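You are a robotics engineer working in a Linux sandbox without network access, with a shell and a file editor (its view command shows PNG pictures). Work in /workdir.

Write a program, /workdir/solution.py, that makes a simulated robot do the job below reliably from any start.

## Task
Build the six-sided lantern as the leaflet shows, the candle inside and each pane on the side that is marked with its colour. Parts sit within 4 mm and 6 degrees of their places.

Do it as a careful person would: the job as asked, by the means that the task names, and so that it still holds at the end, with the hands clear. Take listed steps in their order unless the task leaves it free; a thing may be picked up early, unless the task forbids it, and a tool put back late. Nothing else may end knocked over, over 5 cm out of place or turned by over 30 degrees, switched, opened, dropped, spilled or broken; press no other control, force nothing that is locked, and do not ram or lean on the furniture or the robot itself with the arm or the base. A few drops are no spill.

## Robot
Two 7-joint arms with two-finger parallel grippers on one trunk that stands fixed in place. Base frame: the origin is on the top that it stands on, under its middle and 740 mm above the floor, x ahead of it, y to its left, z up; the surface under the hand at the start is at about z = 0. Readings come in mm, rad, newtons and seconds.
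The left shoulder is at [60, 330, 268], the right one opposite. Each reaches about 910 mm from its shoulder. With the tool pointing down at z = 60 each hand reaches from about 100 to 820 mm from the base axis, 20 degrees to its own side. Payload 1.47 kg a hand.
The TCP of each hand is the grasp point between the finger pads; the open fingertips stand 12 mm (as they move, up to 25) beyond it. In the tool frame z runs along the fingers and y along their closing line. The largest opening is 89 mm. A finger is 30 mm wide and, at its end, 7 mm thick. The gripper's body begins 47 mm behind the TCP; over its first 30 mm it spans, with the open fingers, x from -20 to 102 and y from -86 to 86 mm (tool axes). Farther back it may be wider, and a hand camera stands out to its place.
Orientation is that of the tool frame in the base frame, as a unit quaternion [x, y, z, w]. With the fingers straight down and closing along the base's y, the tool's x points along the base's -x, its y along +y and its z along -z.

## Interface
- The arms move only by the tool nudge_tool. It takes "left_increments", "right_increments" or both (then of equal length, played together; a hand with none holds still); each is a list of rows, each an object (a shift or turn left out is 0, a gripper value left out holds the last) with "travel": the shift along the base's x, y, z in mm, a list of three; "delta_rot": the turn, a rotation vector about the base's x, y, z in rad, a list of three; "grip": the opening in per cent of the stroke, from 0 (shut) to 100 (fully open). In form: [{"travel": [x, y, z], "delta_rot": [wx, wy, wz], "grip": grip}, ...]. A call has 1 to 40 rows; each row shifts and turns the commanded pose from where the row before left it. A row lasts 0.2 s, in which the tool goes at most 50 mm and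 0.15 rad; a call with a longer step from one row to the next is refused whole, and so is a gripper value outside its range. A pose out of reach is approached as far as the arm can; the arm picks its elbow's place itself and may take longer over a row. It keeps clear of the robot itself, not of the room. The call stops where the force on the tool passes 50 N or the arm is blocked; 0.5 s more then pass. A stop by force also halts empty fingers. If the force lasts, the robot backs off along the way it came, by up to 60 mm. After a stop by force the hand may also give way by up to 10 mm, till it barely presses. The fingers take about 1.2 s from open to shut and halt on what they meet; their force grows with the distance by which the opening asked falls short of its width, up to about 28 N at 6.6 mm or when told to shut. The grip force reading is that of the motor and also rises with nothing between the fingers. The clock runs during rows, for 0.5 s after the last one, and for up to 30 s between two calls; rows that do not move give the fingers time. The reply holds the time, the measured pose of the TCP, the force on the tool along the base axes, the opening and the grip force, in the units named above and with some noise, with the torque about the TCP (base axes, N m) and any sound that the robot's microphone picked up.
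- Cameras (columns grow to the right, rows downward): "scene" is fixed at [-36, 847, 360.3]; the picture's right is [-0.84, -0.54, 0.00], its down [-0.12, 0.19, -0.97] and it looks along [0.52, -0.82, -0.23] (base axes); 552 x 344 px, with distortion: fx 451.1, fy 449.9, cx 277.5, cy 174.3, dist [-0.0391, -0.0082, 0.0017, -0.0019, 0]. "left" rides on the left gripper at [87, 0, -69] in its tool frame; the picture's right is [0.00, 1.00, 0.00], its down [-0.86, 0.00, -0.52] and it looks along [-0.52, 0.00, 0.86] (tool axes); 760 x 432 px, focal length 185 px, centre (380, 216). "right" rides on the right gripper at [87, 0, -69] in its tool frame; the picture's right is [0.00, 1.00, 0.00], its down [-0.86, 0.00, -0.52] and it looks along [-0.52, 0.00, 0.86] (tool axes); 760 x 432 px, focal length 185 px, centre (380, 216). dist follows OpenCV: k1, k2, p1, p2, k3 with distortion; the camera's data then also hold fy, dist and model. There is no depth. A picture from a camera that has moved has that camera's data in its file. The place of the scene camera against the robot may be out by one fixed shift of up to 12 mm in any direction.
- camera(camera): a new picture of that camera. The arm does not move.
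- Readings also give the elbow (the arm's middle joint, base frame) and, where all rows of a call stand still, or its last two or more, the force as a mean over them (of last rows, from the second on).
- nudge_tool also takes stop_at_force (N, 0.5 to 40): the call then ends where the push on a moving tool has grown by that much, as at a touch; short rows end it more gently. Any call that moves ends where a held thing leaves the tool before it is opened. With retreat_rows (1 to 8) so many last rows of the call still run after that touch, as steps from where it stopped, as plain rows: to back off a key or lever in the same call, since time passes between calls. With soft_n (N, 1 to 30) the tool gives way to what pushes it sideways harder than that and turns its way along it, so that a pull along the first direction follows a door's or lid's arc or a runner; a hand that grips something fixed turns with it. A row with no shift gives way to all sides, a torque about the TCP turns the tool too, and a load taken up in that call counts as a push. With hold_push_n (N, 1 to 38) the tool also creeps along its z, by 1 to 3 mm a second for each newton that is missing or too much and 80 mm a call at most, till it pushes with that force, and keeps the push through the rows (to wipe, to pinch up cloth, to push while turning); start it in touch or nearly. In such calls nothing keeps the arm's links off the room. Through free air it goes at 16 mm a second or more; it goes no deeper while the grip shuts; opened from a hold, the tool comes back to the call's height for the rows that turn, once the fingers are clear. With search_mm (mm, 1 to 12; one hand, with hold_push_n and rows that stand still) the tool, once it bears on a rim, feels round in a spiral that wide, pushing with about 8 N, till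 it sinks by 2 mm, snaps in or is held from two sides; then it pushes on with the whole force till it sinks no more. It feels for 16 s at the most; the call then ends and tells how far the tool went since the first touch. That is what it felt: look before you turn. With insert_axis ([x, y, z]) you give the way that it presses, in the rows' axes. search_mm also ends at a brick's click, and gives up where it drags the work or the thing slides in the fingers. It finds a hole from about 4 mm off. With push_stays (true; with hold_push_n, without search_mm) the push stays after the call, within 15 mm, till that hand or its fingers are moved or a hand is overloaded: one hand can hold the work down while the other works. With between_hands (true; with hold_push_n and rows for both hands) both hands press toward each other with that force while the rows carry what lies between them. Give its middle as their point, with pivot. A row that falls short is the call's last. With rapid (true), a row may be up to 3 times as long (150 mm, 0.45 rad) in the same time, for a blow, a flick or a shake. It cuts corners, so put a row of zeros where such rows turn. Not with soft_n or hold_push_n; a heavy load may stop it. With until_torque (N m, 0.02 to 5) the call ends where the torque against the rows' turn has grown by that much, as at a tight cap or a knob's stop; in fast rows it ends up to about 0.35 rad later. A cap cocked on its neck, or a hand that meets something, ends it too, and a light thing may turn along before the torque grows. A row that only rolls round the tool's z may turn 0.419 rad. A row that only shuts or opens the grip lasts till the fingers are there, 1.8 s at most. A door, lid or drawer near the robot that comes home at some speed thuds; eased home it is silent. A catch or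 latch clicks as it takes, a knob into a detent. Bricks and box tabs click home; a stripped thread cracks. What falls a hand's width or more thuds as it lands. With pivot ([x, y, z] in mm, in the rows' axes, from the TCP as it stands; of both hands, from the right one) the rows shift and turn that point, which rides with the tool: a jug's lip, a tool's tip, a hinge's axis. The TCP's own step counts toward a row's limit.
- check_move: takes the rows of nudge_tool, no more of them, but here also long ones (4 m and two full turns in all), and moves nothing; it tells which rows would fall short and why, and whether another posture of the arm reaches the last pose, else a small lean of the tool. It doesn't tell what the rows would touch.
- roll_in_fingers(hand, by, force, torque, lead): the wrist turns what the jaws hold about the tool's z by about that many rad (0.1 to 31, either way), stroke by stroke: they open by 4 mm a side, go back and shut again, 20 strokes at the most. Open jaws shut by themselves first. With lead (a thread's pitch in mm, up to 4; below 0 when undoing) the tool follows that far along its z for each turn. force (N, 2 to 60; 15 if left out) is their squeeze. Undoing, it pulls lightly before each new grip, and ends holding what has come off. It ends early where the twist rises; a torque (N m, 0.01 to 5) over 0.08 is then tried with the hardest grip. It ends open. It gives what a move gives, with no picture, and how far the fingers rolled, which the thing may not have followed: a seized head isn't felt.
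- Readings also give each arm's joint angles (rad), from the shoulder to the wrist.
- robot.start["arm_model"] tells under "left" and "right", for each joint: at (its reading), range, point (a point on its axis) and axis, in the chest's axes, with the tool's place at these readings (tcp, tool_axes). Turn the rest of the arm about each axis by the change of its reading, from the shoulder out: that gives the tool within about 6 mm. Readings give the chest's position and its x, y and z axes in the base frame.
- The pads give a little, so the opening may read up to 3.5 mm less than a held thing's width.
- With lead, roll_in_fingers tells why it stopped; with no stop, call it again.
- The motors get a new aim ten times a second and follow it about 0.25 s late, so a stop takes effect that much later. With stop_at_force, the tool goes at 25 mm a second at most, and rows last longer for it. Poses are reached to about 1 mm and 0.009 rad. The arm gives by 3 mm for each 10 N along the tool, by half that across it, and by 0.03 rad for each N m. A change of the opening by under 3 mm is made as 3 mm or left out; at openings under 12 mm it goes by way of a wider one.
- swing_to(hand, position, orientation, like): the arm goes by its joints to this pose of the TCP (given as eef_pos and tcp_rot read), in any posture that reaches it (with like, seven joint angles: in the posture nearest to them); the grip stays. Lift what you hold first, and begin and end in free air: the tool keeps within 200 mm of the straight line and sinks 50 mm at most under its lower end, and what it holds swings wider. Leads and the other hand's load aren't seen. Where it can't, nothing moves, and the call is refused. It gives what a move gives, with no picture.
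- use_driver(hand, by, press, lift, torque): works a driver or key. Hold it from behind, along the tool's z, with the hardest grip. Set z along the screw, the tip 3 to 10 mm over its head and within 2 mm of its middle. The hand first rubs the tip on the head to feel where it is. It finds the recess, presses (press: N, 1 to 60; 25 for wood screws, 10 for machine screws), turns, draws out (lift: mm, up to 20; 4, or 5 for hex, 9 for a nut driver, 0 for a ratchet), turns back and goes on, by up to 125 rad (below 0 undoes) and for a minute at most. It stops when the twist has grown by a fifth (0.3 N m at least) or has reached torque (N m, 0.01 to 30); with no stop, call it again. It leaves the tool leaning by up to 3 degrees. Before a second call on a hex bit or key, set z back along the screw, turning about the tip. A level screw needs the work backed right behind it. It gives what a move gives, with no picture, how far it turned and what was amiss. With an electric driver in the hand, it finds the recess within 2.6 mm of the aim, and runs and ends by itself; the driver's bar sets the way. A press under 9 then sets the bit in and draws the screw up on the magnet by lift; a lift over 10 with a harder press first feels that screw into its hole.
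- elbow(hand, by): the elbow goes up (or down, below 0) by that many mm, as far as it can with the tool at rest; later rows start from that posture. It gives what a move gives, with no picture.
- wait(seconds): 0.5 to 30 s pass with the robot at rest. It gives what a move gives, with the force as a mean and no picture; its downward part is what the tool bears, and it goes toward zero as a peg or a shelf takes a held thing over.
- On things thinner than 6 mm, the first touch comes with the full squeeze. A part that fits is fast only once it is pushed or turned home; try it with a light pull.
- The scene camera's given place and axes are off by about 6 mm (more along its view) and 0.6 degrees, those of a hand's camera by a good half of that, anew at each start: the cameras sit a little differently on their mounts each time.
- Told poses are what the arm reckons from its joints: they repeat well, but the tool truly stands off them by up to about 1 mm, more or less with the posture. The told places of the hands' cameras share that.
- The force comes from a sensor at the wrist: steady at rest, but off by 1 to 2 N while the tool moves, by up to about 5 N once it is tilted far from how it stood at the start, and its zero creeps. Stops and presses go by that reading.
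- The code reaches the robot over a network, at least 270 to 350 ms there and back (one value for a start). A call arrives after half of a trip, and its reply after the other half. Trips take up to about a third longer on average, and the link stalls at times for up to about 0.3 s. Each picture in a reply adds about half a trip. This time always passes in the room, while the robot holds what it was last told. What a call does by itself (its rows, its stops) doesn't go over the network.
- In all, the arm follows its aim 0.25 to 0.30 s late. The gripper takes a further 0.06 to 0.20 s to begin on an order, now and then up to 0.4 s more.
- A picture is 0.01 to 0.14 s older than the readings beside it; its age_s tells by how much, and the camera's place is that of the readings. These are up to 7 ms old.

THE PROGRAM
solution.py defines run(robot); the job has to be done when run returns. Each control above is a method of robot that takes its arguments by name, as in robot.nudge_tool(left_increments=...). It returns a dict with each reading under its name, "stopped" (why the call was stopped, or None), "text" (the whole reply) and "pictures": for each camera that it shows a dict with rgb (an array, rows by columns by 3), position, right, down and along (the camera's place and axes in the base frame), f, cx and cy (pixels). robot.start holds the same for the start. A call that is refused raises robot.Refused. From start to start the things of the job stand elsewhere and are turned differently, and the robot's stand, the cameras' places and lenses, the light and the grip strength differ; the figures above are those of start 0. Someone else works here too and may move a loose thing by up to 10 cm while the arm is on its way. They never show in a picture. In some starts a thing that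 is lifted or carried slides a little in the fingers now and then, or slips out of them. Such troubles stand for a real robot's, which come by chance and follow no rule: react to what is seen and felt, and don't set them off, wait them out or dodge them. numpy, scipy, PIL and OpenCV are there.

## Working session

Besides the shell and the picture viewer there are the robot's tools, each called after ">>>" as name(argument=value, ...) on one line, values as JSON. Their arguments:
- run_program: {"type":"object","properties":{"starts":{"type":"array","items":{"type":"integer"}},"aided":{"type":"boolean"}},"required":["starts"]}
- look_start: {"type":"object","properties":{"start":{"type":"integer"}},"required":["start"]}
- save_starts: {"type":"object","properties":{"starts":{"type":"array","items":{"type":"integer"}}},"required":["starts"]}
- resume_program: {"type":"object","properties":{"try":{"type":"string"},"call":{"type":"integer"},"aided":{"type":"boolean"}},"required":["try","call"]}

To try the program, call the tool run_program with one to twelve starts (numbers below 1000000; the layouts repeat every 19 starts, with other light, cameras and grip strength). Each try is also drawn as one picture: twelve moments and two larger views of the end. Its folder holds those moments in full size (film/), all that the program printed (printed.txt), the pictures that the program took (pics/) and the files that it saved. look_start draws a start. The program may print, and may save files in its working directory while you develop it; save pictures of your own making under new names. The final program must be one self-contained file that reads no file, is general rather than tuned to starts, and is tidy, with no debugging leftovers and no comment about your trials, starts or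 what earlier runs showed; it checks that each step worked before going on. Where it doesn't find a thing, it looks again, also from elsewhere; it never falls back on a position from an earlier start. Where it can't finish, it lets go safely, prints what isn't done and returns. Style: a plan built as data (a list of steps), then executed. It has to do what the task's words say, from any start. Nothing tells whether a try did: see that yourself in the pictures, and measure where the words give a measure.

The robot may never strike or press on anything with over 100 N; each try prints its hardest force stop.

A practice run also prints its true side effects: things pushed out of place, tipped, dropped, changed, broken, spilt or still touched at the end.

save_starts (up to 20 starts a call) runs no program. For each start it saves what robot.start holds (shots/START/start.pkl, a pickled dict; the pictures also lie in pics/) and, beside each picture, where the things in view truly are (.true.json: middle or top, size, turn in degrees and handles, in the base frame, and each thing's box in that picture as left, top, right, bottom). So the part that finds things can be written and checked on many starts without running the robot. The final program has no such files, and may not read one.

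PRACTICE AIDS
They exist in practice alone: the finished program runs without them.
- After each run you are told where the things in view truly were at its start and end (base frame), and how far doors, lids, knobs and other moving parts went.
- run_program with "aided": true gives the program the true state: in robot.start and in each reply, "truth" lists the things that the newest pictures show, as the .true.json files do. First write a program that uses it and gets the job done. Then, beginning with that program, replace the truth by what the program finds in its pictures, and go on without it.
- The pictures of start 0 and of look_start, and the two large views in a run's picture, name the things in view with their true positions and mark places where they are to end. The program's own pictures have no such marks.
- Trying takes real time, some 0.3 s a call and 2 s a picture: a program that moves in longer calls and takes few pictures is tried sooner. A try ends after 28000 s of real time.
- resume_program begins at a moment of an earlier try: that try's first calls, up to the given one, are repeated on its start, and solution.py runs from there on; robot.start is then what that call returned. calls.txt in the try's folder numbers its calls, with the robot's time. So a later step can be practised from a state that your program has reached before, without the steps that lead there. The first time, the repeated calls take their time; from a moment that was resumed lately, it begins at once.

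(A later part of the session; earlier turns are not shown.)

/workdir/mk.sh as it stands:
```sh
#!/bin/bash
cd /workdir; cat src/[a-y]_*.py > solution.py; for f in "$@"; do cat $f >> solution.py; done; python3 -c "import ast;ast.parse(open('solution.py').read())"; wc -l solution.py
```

>>> run_program(starts=[1000,1001,1002,1003,1004,1005,1006,1007,1008,1009,1010,1011], aided=true)

```text
start 1000: the program ran to its end; ended at 136 s after 69 calls; force stops 0; side effects: none; picture: runs/064_start1000/film.png
truly, at the start (base frame, mm): lantern plinth middle [347.0, 21.0, 11.0], turned -101.0 degrees; lantern post middle [222.0, 305.0, 70.0], turned -73.0 degrees; lantern post middle [239.0, 252.0, 70.0], turned -73.0 degrees; lantern post middle [255.0, 200.0, 70.0], turned -73.0 degrees; lantern post middle [280.0, 322.0, 70.0], turned -73.0 degrees; lantern post middle [296.0, 270.0, 70.0], turned -73.0 degrees; lantern post middle [312.0, 217.0, 70.0], turned -73.0 degrees; orange pane middle [265.0, -172.0, 62.0], turned -81.0 degrees; green pane middle [319.0, -163.0, 62.0], turned -81.0 degrees; blue pane middle [278.0, -255.0, 62.0], turned -81.0 degrees; orange pane middle [387.0, -237.0, 62.0], turned -81.0 degrees; green pane middle [369.0, -155.0, 62.0], turned -81.0 degrees; blue pane middle [332.0, -246.0, 62.0], turned -81.0 degrees; flameless votive middle [200.0, 47.0, 34.0], turned -19.0 degrees; lantern roof middle [592.0, 288.0, 51.0], turned -41.0 degrees; pane holder middle [324.0, -205.0, 12.0], turned -81.0 degrees
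truly, at the end (base frame, mm): lantern plinth middle [347.0, 21.0, 11.0], turned -101.0 degrees; lantern post middle [222.0, 305.0, 70.0], turned -73.0 degrees; lantern post middle [239.0, 252.0, 70.0], turned -73.0 degrees; lantern post middle [255.0, 200.0, 70.0], turned -73.0 degrees; lantern post middle [280.0, 322.0, 70.0], turned -73.0 degrees; lantern post middle [296.0, 270.0, 70.0], turned -73.0 degrees; lantern post middle [312.0, 217.0, 70.0], turned -73.0 degrees; orange pane middle [265.0, -172.0, 62.0], turned -81.0 degrees; green pane middle [319.0, -163.0, 62.0], turned -81.0 degrees; blue pane middle [278.0, -255.0, 62.0], turned -81.0 degrees; orange pane middle [387.0, -237.0, 62.0], turned -81.0 degrees; green pane middle [369.0, -155.0, 62.0], turned -81.0 degrees; blue pane middle [332.0, -246.0, 62.0], turned -81.0 degrees; flameless votive middle [160.0, -118.0, 19.0], turned -24.0 degrees; lantern roof middle [592.0, 288.0, 51.0], turned -41.0 degrees; pane holder middle [324.0, -205.0, 12.0], turned -81.0 degrees
[46] SOUND ['heard: thud']
[69] DROPPED [('flameless votive', [160.0, -118.0, 19.0], -24.0, 90)]
time 135.2 cpu 12

start 1001: the program ran to its end; ended at 139 s after 68 calls; force stops 0; side effects: none; picture: runs/064_start1001/film.png
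truly, at the start (base frame, mm): lantern plinth middle [367.0, 56.0, 11.0], turned 112.0 degrees; lantern post middle [108.0, 210.0, 70.0], turned -77.0 degrees; lantern post middle [121.0, 157.0, 70.0], turned -77.0 degrees; lantern post middle [133.0, 103.0, 70.0], turned -77.0 degrees; lantern post middle [166.0, 224.0, 70.0], turned -77.0 degrees; lantern post middle [179.0, 171.0, 70.0], turned -77.0 degrees; lantern post middle [192.0, 117.0, 70.0], turned -77.0 degrees; orange pane middle [317.0, -120.0, 62.0], turned -100.0 degrees; green pane middle [371.0, -130.0, 62.0], turned -100.0 degrees; blue pane middle [302.0, -203.0, 62.0], turned -100.0 degrees; orange pane middle [410.0, -223.0, 62.0], turned -100.0 degrees; green pane middle [422.0, -139.0, 62.0], turned -100.0 degrees; blue pane middle [356.0, -213.0, 62.0], turned -100.0 degrees; flameless votive middle [215.0, -73.0, 34.0], turned 22.0 degrees; lantern roof middle [448.0, 380.0, 51.0], turned -110.0 degrees; leaflet middle [589.0, -16.0, 133.0], turned -87.0 degrees
truly, at the end (base frame, mm): lantern plinth middle [367.0, 56.0, 11.0], turned 112.0 degrees; lantern post middle [108.0, 210.0, 70.0], turned -77.0 degrees; lantern post middle [121.0, 157.0, 70.0], turned -77.0 degrees; lantern post middle [133.0, 103.0, 70.0], turned -77.0 degrees; lantern post middle [166.0, 224.0, 70.0], turned -77.0 degrees; lantern post middle [179.0, 171.0, 70.0], turned -77.0 degrees; lantern post middle [192.0, 117.0, 70.0], turned -77.0 degrees; orange pane middle [317.0, -120.0, 62.0], turned -100.0 degrees; green pane middle [371.0, -130.0, 62.0], turned -100.0 degrees; blue pane middle [302.0, -203.0, 62.0], turned -100.0 degrees; orange pane middle [410.0, -223.0, 62.0], turned -100.0 degrees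; green pane middle [422.0, -139.0, 62.0], turned -100.0 degrees; blue pane middle [356.0, -213.0, 62.0], turned -100.0 degrees; flameless votive middle [314.0, 86.0, 41.0], turned 37.0 degrees; lantern roof middle [448.0, 380.0, 51.0], turned -110.0 degrees; pane holder middle [362.0, -171.0, 12.0], turned -100.0 degrees
[44] SOUND ['heard: thud']
[68] DROPPED [('flameless votive', [314.0, 86.0, 41.0], 37.0, 90)]
time 137.8 cpu 12

start 1002: the program ran to its end; ended at 144 s after 71 calls; force stops 0; side effects: none; picture: runs/064_start1002/film.png
truly, at the start (base frame, mm): lantern plinth middle [260.0, -1.0, 11.0], turned 85.0 degrees; lantern post middle [280.0, 283.0, 70.0], turned -112.0 degrees; lantern post middle [259.0, 232.0, 70.0], turned -112.0 degrees; lantern post middle [239.0, 181.0, 70.0], turned -112.0 degrees; lantern post middle [336.0, 260.0, 70.0], turned -112.0 degrees; lantern post middle [315.0, 209.0, 70.0], turned -112.0 degrees; lantern post middle [294.0, 158.0, 70.0], turned -112.0 degrees; orange pane middle [279.0, -224.0, 62.0], turned -68.0 degrees; green pane middle [331.0, -203.0, 62.0], turned -68.0 degrees; blue pane middle [310.0, -302.0, 62.0], turned -68.0 degrees; orange pane middle [413.0, -261.0, 62.0], turned -68.0 degrees; green pane middle [378.0, -184.0, 62.0], turned -68.0 degrees; blue pane middle [362.0, -281.0, 62.0], turned -68.0 degrees; flameless votive middle [427.0, -94.0, 34.0], turned 175.0 degrees; lantern roof middle [532.0, 325.0, 51.0], turned 134.0 degrees; pane holder middle [344.0, -243.0, 12.0], turned -68.0 degrees
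truly, at the end (base frame, mm): lantern plinth middle [260.0, -1.0, 11.0], turned 85.0 degrees; lantern post middle [280.0, 283.0, 70.0], turned -112.0 degrees; lantern post middle [259.0, 232.0, 70.0], turned -112.0 degrees; lantern post middle [239.0, 181.0, 70.0], turned -112.0 degrees; lantern post middle [336.0, 260.0, 70.0], turned -112.0 degrees; lantern post middle [315.0, 209.0, 70.0], turned -112.0 degrees; lantern post middle [294.0, 158.0, 70.0], turned -112.0 degrees; orange pane middle [279.0, -224.0, 62.0], turned -68.0 degrees; green pane middle [331.0, -203.0, 62.0], turned -68.0 degrees; blue pane middle [310.0, -302.0, 62.0], turned -68.0 degrees; orange pane middle [413.0, -261.0, 62.0], turned -68.0 degrees; green pane middle [378.0, -184.0, 62.0], turned -68.0 degrees; blue pane middle [362.0, -281.0, 62.0], turned -68.0 degrees; flameless votive middle [448.0, -132.0, 19.0], turned 80.0 degrees; lantern roof middle [532.0, 325.0, 51.0], turned 134.0 degrees; pane holder middle [344.0, -243.0, 12.0], turned -68.0 degrees
[48] SOUND ['heard: thud']
[71] DROPPED [('flameless votive', [448.0, -132.0, 19.0], 80.0, 90)]
time 143.1 cpu 13

start 1003: the program ran to its end; ended at 129 s after 66 calls; force stops 0; side effects: none; picture: runs/064_start1003/film.png
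truly, at the start (base frame, mm): lantern plinth middle [200.0, -16.0, 11.0], turned -12.0 degrees; lantern post middle [306.0, 285.0, 70.0], turned -122.0 degrees; lantern post middle [277.0, 239.0, 70.0], turned -122.0 degrees; lantern post middle [248.0, 192.0, 70.0], turned -122.0 degrees; lantern post middle [357.0, 254.0, 70.0], turned -122.0 degrees; lantern post middle [328.0, 207.0, 70.0], turned -122.0 degrees; lantern post middle [299.0, 160.0, 70.0], turned -122.0 degrees; orange pane middle [223.0, -163.0, 62.0], turned -120.0 degrees; green pane middle [271.0, -190.0, 62.0], turned -120.0 degrees; blue pane middle [181.0, -236.0, 62.0], turned -120.0 degrees; orange pane middle [277.0, -291.0, 62.0], turned -120.0 degrees; green pane middle [315.0, -216.0, 62.0], turned -120.0 degrees; blue pane middle [229.0, -263.0, 62.0], turned -120.0 degrees; flameless votive middle [389.0, 9.0, 34.0], turned 44.0 degrees; lantern roof middle [520.0, 326.0, 51.0], turned 45.0 degrees; pane holder middle [248.0, -226.0, 12.0], turned -120.0 degrees
truly, at the end (base frame, mm): lantern plinth middle [200.0, -16.0, 11.0], turned -12.0 degrees; lantern post middle [306.0, 285.0, 70.0], turned -122.0 degrees; lantern post middle [277.0, 239.0, 70.0], turned -122.0 degrees; lantern post middle [248.0, 192.0, 70.0], turned -122.0 degrees; lantern post middle [357.0, 254.0, 70.0], turned -122.0 degrees; lantern post middle [328.0, 207.0, 70.0], turned -122.0 degrees; lantern post middle [299.0, 160.0, 70.0], turned -122.0 degrees; orange pane middle [223.0, -163.0, 62.0], turned -120.0 degrees; green pane middle [271.0, -190.0, 62.0], turned -120.0 degrees; blue pane middle [181.0, -236.0, 62.0], turned -120.0 degrees; orange pane middle [277.0, -291.0, 62.0], turned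 -120.0 degrees; green pane middle [315.0, -216.0, 62.0], turned -120.0 degrees; blue pane middle [229.0, -263.0, 62.0], turned -120.0 degrees; flameless votive middle [373.0, 157.0, 19.0], turned -4.0 degrees; lantern roof middle [520.0, 326.0, 51.0], turned 45.0 degrees; pane holder middle [248.0, -226.0, 12.0], turned -120.0 degrees
[42] SOUND ['heard: thud, thud']
[66] DROPPED [('flameless votive', [373.0, 157.0, 19.0], -4.0, 90)]
time 128.5 cpu 12

start 1004: the program ran to its end; ended at 150 s after 70 calls; force stops 0; side effects: none; picture: runs/064_start1004/film.png
truly, at the start (base frame, mm): lantern plinth middle [290.0, 22.0, 11.0], turned 19.0 degrees; lantern post middle [271.0, 306.0, 70.0], turned -105.0 degrees; lantern post middle [257.0, 253.0, 70.0], turned -105.0 degrees; lantern post middle [243.0, 200.0, 70.0], turned -105.0 degrees; lantern post middle [329.0, 291.0, 70.0], turned -105.0 degrees; lantern post middle [315.0, 237.0, 70.0], turned -105.0 degrees; lantern post middle [301.0, 184.0, 70.0], turned -105.0 degrees; orange pane middle [188.0, -142.0, 62.0], turned -114.0 degrees; green pane middle [238.0, -164.0, 62.0], turned -114.0 degrees; blue pane middle [154.0, -218.0, 62.0], turned -114.0 degrees; orange pane middle [254.0, -264.0, 62.0], turned -114.0 degrees; green pane middle [285.0, -186.0, 62.0], turned -114.0 degrees; blue pane middle [204.0, -241.0, 62.0], turned -114.0 degrees; flameless votive middle [459.0, 84.0, 34.0], turned 147.0 degrees; lantern roof middle [506.0, 301.0, 51.0], turned 92.0 degrees; post holder middle [286.0, 245.0, 11.0], turned -105.0 degrees
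truly, at the end (base frame, mm): lantern plinth middle [290.0, 22.0, 11.0], turned 19.0 degrees; lantern post middle [271.0, 306.0, 70.0], turned -105.0 degrees; lantern post middle [257.0, 253.0, 70.0], turned -105.0 degrees; lantern post middle [243.0, 200.0, 70.0], turned -105.0 degrees; lantern post middle [329.0, 291.0, 70.0], turned -105.0 degrees; lantern post middle [315.0, 237.0, 70.0], turned -105.0 degrees; lantern post middle [301.0, 184.0, 70.0], turned -105.0 degrees; orange pane middle [188.0, -142.0, 62.0], turned -114.0 degrees; green pane middle [238.0, -164.0, 62.0], turned -114.0 degrees; blue pane middle [154.0, -218.0, 62.0], turned -114.0 degrees; orange pane middle [254.0, -264.0, 62.0], turned -114.0 degrees; green pane middle [285.0, -186.0, 62.0], turned -114.0 degrees; blue pane middle [204.0, -241.0, 62.0], turned -114.0 degrees; flameless votive middle [370.0, 194.0, 19.0], turned 159.0 degrees; lantern roof middle [506.0, 301.0, 51.0], turned 92.0 degrees; pane holder middle [219.0, -202.0, 12.0], turned -114.0 degrees
[46] SOUND ['heard: thud, thud']
[70] DROPPED [('flameless votive', [370.0, 194.0, 19.0], 159.0, 90)]
time 149.2 cpu 12

start 1005: the program ran to its end; ended at 135 s after 67 calls; force stops 0; side effects: none; picture: runs/064_start1005/film.png
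truly, at the start (base frame, mm): lantern plinth middle [366.0, 42.0, 11.0], turned -26.0 degrees; lantern post middle [257.0, 358.0, 70.0], turned -103.0 degrees; lantern post middle [245.0, 304.0, 70.0], turned -103.0 degrees; lantern post middle [232.0, 251.0, 70.0], turned -103.0 degrees; lantern post middle [316.0, 344.0, 70.0], turned -103.0 degrees; lantern post middle [303.0, 290.0, 70.0], turned -103.0 degrees; lantern post middle [291.0, 237.0, 70.0], turned -103.0 degrees; orange pane middle [354.0, -127.0, 62.0], turned -93.0 degrees; green pane middle [408.0, -129.0, 62.0], turned -93.0 degrees; blue pane middle [350.0, -211.0, 62.0], turned -93.0 degrees; orange pane middle [460.0, -216.0, 62.0], turned -93.0 degrees; green pane middle [460.0, -132.0, 62.0], turned -93.0 degrees; blue pane middle [405.0, -213.0, 62.0], turned -93.0 degrees; flameless votive middle [221.0, 164.0, 34.0], turned -90.0 degrees; lantern roof middle [493.0, 341.0, 51.0], turned -30.0 degrees; pane holder middle [405.0, -171.0, 12.0], turned -93.0 degrees
truly, at the end (base frame, mm): lantern plinth middle [366.0, 42.0, 11.0], turned -26.0 degrees; lantern post middle [257.0, 358.0, 70.0], turned -103.0 degrees; lantern post middle [245.0, 304.0, 70.0], turned -103.0 degrees; lantern post middle [232.0, 251.0, 70.0], turned -103.0 degrees; lantern post middle [316.0, 344.0, 70.0], turned -103.0 degrees; lantern post middle [303.0, 290.0, 70.0], turned -103.0 degrees; lantern post middle [291.0, 237.0, 70.0], turned -103.0 degrees; orange pane middle [354.0, -127.0, 62.0], turned -93.0 degrees; green pane middle [408.0, -129.0, 62.0], turned -93.0 degrees; blue pane middle [350.0, -211.0, 62.0], turned -93.0 degrees; orange pane middle [460.0, -216.0, 62.0], turned -93.0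 degrees; green pane middle [460.0, -132.0, 62.0], turned -93.0 degrees; blue pane middle [405.0, -213.0, 62.0], turned -93.0 degrees; flameless votive middle [205.0, 115.0, 19.0], turned -75.0 degrees; lantern roof middle [493.0, 341.0, 51.0], turned -30.0 degrees; pane holder middle [405.0, -171.0, 12.0], turned -93.0 degrees
[44] SOUND ['heard: thud']
[67] DROPPED [('flameless votive', [205.0, 115.0, 19.0], -75.0, 90)]
time 134.1 cpu 12

start 1006: the program ran to its end; ended at 137 s after 70 calls; force stops 0; side effects: none; picture: runs/064_start1006/film.png
truly, at the start (base frame, mm): lantern plinth middle [177.0, -45.0, 11.0], turned -100.0 degrees; lantern post middle [197.0, 261.0, 70.0], turned -93.0 degrees; lantern post middle [194.0, 207.0, 70.0], turned -93.0 degrees; lantern post middle [191.0, 152.0, 70.0], turned -93.0 degrees; lantern post middle [257.0, 258.0, 70.0], turned -93.0 degrees; lantern post middle [254.0, 203.0, 70.0], turned -93.0 degrees; lantern post middle [251.0, 148.0, 70.0], turned -93.0 degrees; orange pane middle [419.0, -149.0, 62.0], turned -122.0 degrees; green pane middle [466.0, -179.0, 62.0], turned -122.0 degrees; blue pane middle [374.0, -220.0, 62.0], turned -122.0 degrees; orange pane middle [467.0, -279.0, 62.0], turned -122.0 degrees; green pane middle [509.0, -206.0, 62.0], turned -122.0 degrees; blue pane middle [421.0, -250.0, 62.0], turned -122.0 degrees; flameless votive middle [348.0, 46.0, 34.0], turned 75.0 degrees; lantern roof middle [582.0, 303.0, 51.0], turned 7.0 degrees; post holder middle [224.0, 205.0, 11.0], turned -93.0 degrees
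truly, at the end (base frame, mm): lantern plinth middle [177.0, -45.0, 11.0], turned -100.0 degrees; lantern post middle [197.0, 261.0, 70.0], turned -93.0 degrees; lantern post middle [194.0, 207.0, 70.0], turned -93.0 degrees; lantern post middle [191.0, 152.0, 70.0], turned -93.0 degrees; lantern post middle [257.0, 258.0, 70.0], turned -93.0 degrees; lantern post middle [254.0, 203.0, 70.0], turned -93.0 degrees; lantern post middle [251.0, 148.0, 70.0], turned -93.0 degrees; orange pane middle [419.0, -149.0, 62.0], turned -122.0 degrees; green pane middle [466.0, -179.0, 62.0], turned -122.0 degrees; blue pane middle [374.0, -220.0, 62.0], turned -122.0 degrees; orange pane middle [467.0, -279.0, 62.0], turned -122.0 degrees; green pane middle [509.0, -206.0, 62.0], turned -122.0 degrees; blue pane middle [421.0, -250.0, 62.0], turned -122.0 degrees; flameless votive middle [360.0, 49.0, 19.0], turned 124.0 degrees; lantern roof middle [582.0, 303.0, 51.0], turned 7.0 degrees; pane holder middle [442.0, -213.0, 12.0], turned -122.0 degrees
[46] SOUND ['heard: thud']
[70] DROPPED [('flameless votive', [360.0, 49.0, 19.0], 124.0, 90)]
time 136.8 cpu 12

start 1007: the program ran to its end; ended at 129 s after 64 calls; force stops 0; side effects: none; picture: runs/064_start1007/film.png
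truly, at the start (base frame, mm): lantern plinth middle [448.0, 65.0, 11.0], turned -6.0 degrees; lantern post middle [193.0, 278.0, 70.0], turned -59.0 degrees; lantern post middle [222.0, 231.0, 70.0], turned -59.0 degrees; lantern post middle [250.0, 184.0, 70.0], turned -59.0 degrees; lantern post middle [245.0, 310.0, 70.0], turned -59.0 degrees; lantern post middle [273.0, 262.0, 70.0], turned -59.0 degrees; lantern post middle [302.0, 215.0, 70.0], turned -59.0 degrees; orange pane middle [415.0, -73.0, 62.0], turned -103.0 degrees; green pane middle [469.0, -86.0, 62.0], turned -103.0 degrees; blue pane middle [396.0, -155.0, 62.0], turned -103.0 degrees; orange pane middle [503.0, -180.0, 62.0], turned -103.0 degrees; green pane middle [518.0, -98.0, 62.0], turned -103.0 degrees; blue pane middle [449.0, -168.0, 62.0], turned -103.0 degrees; flameless votive middle [222.0, 70.0, 34.0], turned -107.0 degrees; lantern roof middle [539.0, 352.0, 51.0], turned 161.0 degrees; pane holder middle [457.0, -126.0, 12.0], turned -103.0 degrees
truly, at the end (base frame, mm): lantern plinth middle [448.0, 65.0, 11.0], turned -6.0 degrees; lantern post middle [193.0, 278.0, 70.0], turned -59.0 degrees; lantern post middle [222.0, 231.0, 70.0], turned -59.0 degrees; lantern post middle [250.0, 184.0, 70.0], turned -59.0 degrees; lantern post middle [245.0, 310.0, 70.0], turned -59.0 degrees; lantern post middle [273.0, 262.0, 70.0], turned -59.0 degrees; lantern post middle [302.0, 215.0, 70.0], turned -59.0 degrees; orange pane middle [415.0, -73.0, 62.0], turned -103.0 degrees; green pane middle [469.0, -86.0, 62.0], turned -103.0 degrees; blue pane middle [396.0, -155.0, 62.0], turned -103.0 degrees; orange pane middle [503.0, -180.0, 62.0], turned -103.0 degrees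; green pane middle [518.0, -98.0, 62.0], turned -103.0 degrees; blue pane middle [449.0, -168.0, 62.0], turned -103.0 degrees; flameless votive middle [141.0, 528.0, 19.0], turned 139.0 degrees; lantern roof middle [539.0, 352.0, 51.0], turned 161.0 degrees; pane holder middle [457.0, -126.0, 12.0], turned -103.0 degrees
[41] SOUND ['heard: thud']
[64] DROPPED [('flameless votive', [141.0, 528.0, 19.0], 139.0, 90)]
time 128.4 cpu 13

start 1008: the program ran to its end; ended at 137 s after 67 calls; force stops 0; side effects: none; picture: runs/064_start1008/film.png
truly, at the start (base frame, mm): lantern plinth middle [226.0, 97.0, 11.0], turned 67.0 degrees; lantern post middle [212.0, 414.0, 70.0], turned -92.0 degrees; lantern post middle [210.0, 359.0, 70.0], turned -92.0 degrees; lantern post middle [208.0, 304.0, 70.0], turned -92.0 degrees; lantern post middle [272.0, 411.0, 70.0], turned -92.0 degrees; lantern post middle [270.0, 356.0, 70.0], turned -92.0 degrees; lantern post middle [268.0, 301.0, 70.0], turned -92.0 degrees; orange pane middle [314.0, -153.0, 62.0], turned -62.0 degrees; green pane middle [363.0, -127.0, 62.0], turned -62.0 degrees; blue pane middle [353.0, -227.0, 62.0], turned -62.0 degrees; orange pane middle [450.0, -176.0, 62.0], turned -62.0 degrees; green pane middle [408.0, -103.0, 62.0], turned -62.0 degrees; blue pane middle [402.0, -202.0, 62.0], turned -62.0 degrees; flameless votive middle [359.0, 79.0, 34.0], turned -90.0 degrees; lantern roof middle [427.0, 453.0, 51.0], turned 74.0 degrees; leaflet middle [597.0, -19.0, 133.0], turned -90.0 degrees
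truly, at the end (base frame, mm): lantern plinth middle [226.0, 97.0, 11.0], turned 67.0 degrees; lantern post middle [212.0, 414.0, 70.0], turned -92.0 degrees; lantern post middle [210.0, 359.0, 70.0], turned -92.0 degrees; lantern post middle [208.0, 304.0, 70.0], turned -92.0 degrees; lantern post middle [272.0, 411.0, 70.0], turned -92.0 degrees; lantern post middle [270.0, 356.0, 70.0], turned -92.0 degrees; lantern post middle [268.0, 301.0, 70.0], turned -92.0 degrees; orange pane middle [314.0, -153.0, 62.0], turned -62.0 degrees; green pane middle [363.0, -127.0, 62.0], turned -62.0 degrees; blue pane middle [353.0, -227.0, 62.0], turned -62.0 degrees; orange pane middle [450.0, -176.0, 62.0], turned -62.0 degrees; green pane middle [408.0, -103.0, 62.0], turned -62.0 degrees; blue pane middle [402.0, -202.0, 62.0], turned -62.0 degrees; flameless votive middle [162.0, 107.0, 41.0], turned 38.0 degrees; lantern roof middle [427.0, 453.0, 51.0], turned 74.0 degrees; pane holder middle [381.0, -165.0, 12.0], turned -62.0 degrees
[42] SOUND ['heard: thud']
[67] DROPPED [('flameless votive', [162.0, 107.0, 41.0], 38.0, 90)]
time 136.5 cpu 12

start 1009: the program ran to its end; ended at 137 s after 67 calls; force stops 0; side effects: none; picture: runs/064_start1009/film.png
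truly, at the start (base frame, mm): lantern plinth middle [276.0, 156.0, 11.0], turned 23.0 degrees; lantern post middle [235.0, 421.0, 70.0], turned -90.0 degrees; lantern post middle [235.0, 366.0, 70.0], turned -90.0 degrees; lantern post middle [234.0, 311.0, 70.0], turned -90.0 degrees; lantern post middle [295.0, 421.0, 70.0], turned -90.0 degrees; lantern post middle [295.0, 366.0, 70.0], turned -90.0 degrees; lantern post middle [294.0, 311.0, 70.0], turned -90.0 degrees; orange pane middle [238.0, -1.0, 62.0], turned -100.0 degrees; green pane middle [293.0, -10.0, 62.0], turned -100.0 degrees; blue pane middle [224.0, -84.0, 62.0], turned -100.0 degrees; orange pane middle [333.0, -102.0, 62.0], turned -100.0 degrees; green pane middle [343.0, -19.0, 62.0], turned -100.0 degrees; blue pane middle [279.0, -93.0, 62.0], turned -100.0 degrees; flameless votive middle [419.0, 41.0, 34.0], turned 80.0 degrees; lantern roof middle [476.0, 462.0, 51.0], turned 178.0 degrees; leaflet middle [629.0, 100.0, 133.0], turned -90.0 degrees
truly, at the end (base frame, mm): lantern plinth middle [276.0, 156.0, 11.0], turned 23.0 degrees; lantern post middle [235.0, 421.0, 70.0], turned -90.0 degrees; lantern post middle [235.0, 366.0, 70.0], turned -90.0 degrees; lantern post middle [234.0, 311.0, 70.0], turned -90.0 degrees; lantern post middle [295.0, 421.0, 70.0], turned -90.0 degrees; lantern post middle [295.0, 366.0, 70.0], turned -90.0 degrees; lantern post middle [294.0, 311.0, 70.0], turned -90.0 degrees; orange pane middle [238.0, -1.0, 62.0], turned -100.0 degrees; green pane middle [293.0, -10.0, 62.0], turned -100.0 degrees; blue pane middle [224.0, -84.0, 62.0], turned -100.0 degrees; orange pane middle [333.0, -102.0, 62.0], turned -100.0 degrees; green pane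 middle [343.0, -19.0, 62.0], turned -100.0 degrees; blue pane middle [279.0, -93.0, 62.0], turned -100.0 degrees; flameless votive middle [277.0, 84.0, 41.0], turned 103.0 degrees; lantern roof middle [476.0, 462.0, 51.0], turned 178.0 degrees; pane holder middle [284.0, -51.0, 12.0], turned -100.0 degrees
[44] SOUND ['heard: thud']
[67] DROPPED [('flameless votive', [277.0, 84.0, 41.0], 103.0, 90)]
time 136.0 cpu 13

start 1010: the program ran to its end; ended at 139 s after 72 calls; force stops 0; side effects: none; picture: runs/064_start1010/film.png
truly, at the start (base frame, mm): lantern plinth middle [429.0, -2.0, 11.0], turned 180.0 degrees; lantern post middle [156.0, 172.0, 70.0], turned -62.0 degrees; lantern post middle [182.0, 123.0, 70.0], turned -62.0 degrees; lantern post middle [207.0, 74.0, 70.0], turned -62.0 degrees; lantern post middle [209.0, 200.0, 70.0], turned -62.0 degrees; lantern post middle [235.0, 151.0, 70.0], turned -62.0 degrees; lantern post middle [260.0, 102.0, 70.0], turned -62.0 degrees; orange pane middle [359.0, -189.0, 62.0], turned -123.0 degrees; green pane middle [406.0, -219.0, 62.0], turned -123.0 degrees; blue pane middle [314.0, -260.0, 62.0], turned -123.0 degrees; orange pane middle [406.0, -319.0, 62.0], turned -123.0 degrees; green pane middle [449.0, -247.0, 62.0], turned -123.0 degrees; blue pane middle [360.0, -290.0, 62.0], turned -123.0 degrees; flameless votive middle [260.0, -4.0, 34.0], turned -114.0 degrees; lantern roof middle [457.0, 353.0, 51.0], turned -152.0 degrees; leaflet middle [658.0, -32.0, 133.0], turned -91.0 degrees
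truly, at the end (base frame, mm): lantern plinth middle [429.0, -2.0, 11.0], turned 180.0 degrees; lantern post middle [156.0, 172.0, 70.0], turned -62.0 degrees; lantern post middle [182.0, 123.0, 70.0], turned -62.0 degrees; lantern post middle [207.0, 74.0, 70.0], turned -62.0 degrees; lantern post middle [209.0, 200.0, 70.0], turned -62.0 degrees; lantern post middle [235.0, 151.0, 70.0], turned -62.0 degrees; lantern post middle [260.0, 102.0, 70.0], turned -62.0 degrees; orange pane middle [359.0, -189.0, 62.0], turned -123.0 degrees; green pane middle [406.0, -219.0, 62.0], turned -123.0 degrees; blue pane middle [314.0, -260.0, 62.0], turned -123.0 degrees; orange pane middle [406.0, -319.0, 62.0], turned -123.0 degrees; green pane middle [449.0, -247.0, 62.0], turned -123.0 degrees; blue pane middle [360.0, -290.0, 62.0], turned -123.0 degrees; flameless votive middle [301.0, 56.0, 34.0], turned -67.0 degrees; lantern roof middle [457.0, 353.0, 51.0], turned -152.0 degrees; pane holder middle [381.0, -253.0, 12.0], turned -123.0 degrees
[47] SOUND ['heard: thud']
[72] DROPPED []
time 138.8 cpu 12

start 1011: the program ran to its end; ended at 139 s after 70 calls; force stops 0; side effects: none; picture: runs/064_start1011/film.png
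truly, at the start (base frame, mm): lantern plinth middle [349.0, 17.0, 11.0], turned 174.0 degrees; lantern post middle [285.0, 320.0, 70.0], turned -90.0 degrees; lantern post middle [285.0, 265.0, 70.0], turned -90.0 degrees; lantern post middle [285.0, 210.0, 70.0], turned -90.0 degrees; lantern post middle [345.0, 320.0, 70.0], turned -90.0 degrees; lantern post middle [345.0, 265.0, 70.0], turned -90.0 degrees; lantern post middle [345.0, 210.0, 70.0], turned -90.0 degrees; orange pane middle [221.0, -142.0, 62.0], turned -101.0 degrees; green pane middle [275.0, -153.0, 62.0], turned -101.0 degrees; blue pane middle [205.0, -224.0, 62.0], turned -101.0 degrees; orange pane middle [313.0, -246.0, 62.0], turned -101.0 degrees; green pane middle [326.0, -163.0, 62.0], turned -101.0 degrees; blue pane middle [259.0, -235.0, 62.0], turned -101.0 degrees; flameless votive middle [202.0, 139.0, 34.0], turned -78.0 degrees; lantern roof middle [450.0, 224.0, 51.0], turned -92.0 degrees; post holder middle [315.0, 265.0, 11.0], turned -90.0 degrees
truly, at the end (base frame, mm): lantern plinth middle [349.0, 17.0, 11.0], turned 174.0 degrees; lantern post middle [285.0, 320.0, 70.0], turned -90.0 degrees; lantern post middle [285.0, 265.0, 70.0], turned -90.0 degrees; lantern post middle [285.0, 210.0, 70.0], turned -90.0 degrees; lantern post middle [345.0, 320.0, 70.0], turned -90.0 degrees; lantern post middle [345.0, 265.0, 70.0], turned -90.0 degrees; lantern post middle [345.0, 210.0, 70.0], turned -90.0 degrees; orange pane middle [221.0, -142.0, 62.0], turned -101.0 degrees; green pane middle [275.0, -153.0, 62.0], turned -101.0 degrees; blue pane middle [205.0, -224.0, 62.0], turned -101.0 degrees; orange pane middle [313.0, -246.0, 62.0], turned -101.0 degrees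; green pane middle [326.0, -163.0, 62.0], turned -101.0 degrees; blue pane middle [259.0, -235.0, 62.0], turned -101.0 degrees; flameless votive middle [285.0, 164.0, 19.0], turned 93.0 degrees; lantern roof middle [450.0, 224.0, 51.0], turned -92.0 degrees; pane holder middle [265.0, -194.0, 12.0], turned -101.0 degrees
[47] SOUND ['heard: thud']
[70] DROPPED [('flameless votive', [285.0, 164.0, 19.0], 93.0, 90)]
time 137.9 cpu 12
```

```bash
cd /workdir && ./mk.sh
```

```text
2017 solution.py
```

```bash
cd /workdir && ls && wc -l src/*.py solution.py && cat mk.sh && ls runs | tail -20
```

```text
calib0.py
candles.txt
cdrop.py
chk.py
dev.py
drop.py
e1.py
e10.py
e11.py
e12.py
e13.py
e14.py
e15.py
e2.py
e20.py
e21.py
e22.py
e23.py
e3.py
e4.py
e5.py
e6.py
e7.py
e8.py
e9.py
e_.py
ed.py
exp.py
exp_pane.py
exp_tips.py
gfeat.pkl
gfeat2.pkl
held.pkl
inhand.pkl
inject.py
inject0.py
layouts.png
layouts.py
lib.py
loose.py
m_left.png
m_right.png
m_scene.png
meas.py
measure.py
mk.sh
mkexp.py
mkheld.py
mkset.py
o1.txt
o2.txt
only1.py
passes.pkl
pics
proto.py
proto_full.py
pv.py
rebuilt.pkl
rebuilt_v34.pkl
rect.py
replay.py
runs
set23.pkl
shots
show.py
sol_v30.py
sol_v31.py
sol_v32.py
sol_v33.py
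sol_v34.py
solution.py
spy.py
spy2.py
spyf.py
src
src_v22
src_v23
src_v24
src_v25
src_v26
src_v27
src_v28
src_v29
src_v30
src_v31
src_v32
src_v33
src_v34
start0
strays.pkl
strayset.pkl
swivel.py
t1.py
t10.py
t100.py
t101.py
t11.py
t12.py
t13.py
t14.py
t15.py
t16.py
t17.py
t18.py
t2.py
t20.py
t21.py
t22.py
t23.py
t24.py
t25.py
t26.py
t27.py
t28.py
t3.py
t30.py
t31.py
t32.py
t33.py
t34.py
t35.py
t36.py
t37.py
t38.py
t39.py
t4.py
t40.py
t41.py
t42.py
t43.py
t44.py
t45.py
t46.py
t47.py
t48.py
t49.py
t5.py
t50.py
t6.py
t60.py
t61.py
t62.py
t63.py
t64.py
t65.py
t66.py
t67.py
t68.pkl
t68.py
t69.py
t7.py
t70.py
t71.py
t72.py
t73.py
t74.py
t75.py
t76.py
t77.py
t78.py
t79.py
t8.py
t80.py
t81.py
t82.py
t83.py
t84.py
t85.py
t86.py
t87.out
t87.py
t9.py
t90.py
t91.py
t92.out
t92.py
t93.pkl
t93.py
t94.npy
t94.py
t95.py
t96.py
t97.py
t98.py
t99.py
trace.py
two2.pkl
twosides.pkl
v.png
v2.png
    81 src/a_head.py
   205 src/b_shapes.py
   153 src/c_vision.py
   315 src/d_search.py
   358 src/e_hands.py
   474 src/f_world.py
   431 src/g_job.py
  2017 solution.py
  4034 total
#!/bin/bash
cd /workdir; cat src/[a-y]_*.py > solution.py; for f in "$@"; do cat $f >> solution.py; done; python3 -c "import ast;ast.parse(open('solution.py').read())"; wc -l solution.py
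061_start120
062_start117
062_start119
062_start120
063_start127
063_start128
063_start129
063_start130
064_start1000
064_start1001
064_start1002
064_start1003
064_start1004
064_start1005
064_start1006
064_start1007
064_start1008
064_start1009
064_start1010
064_start1011
```

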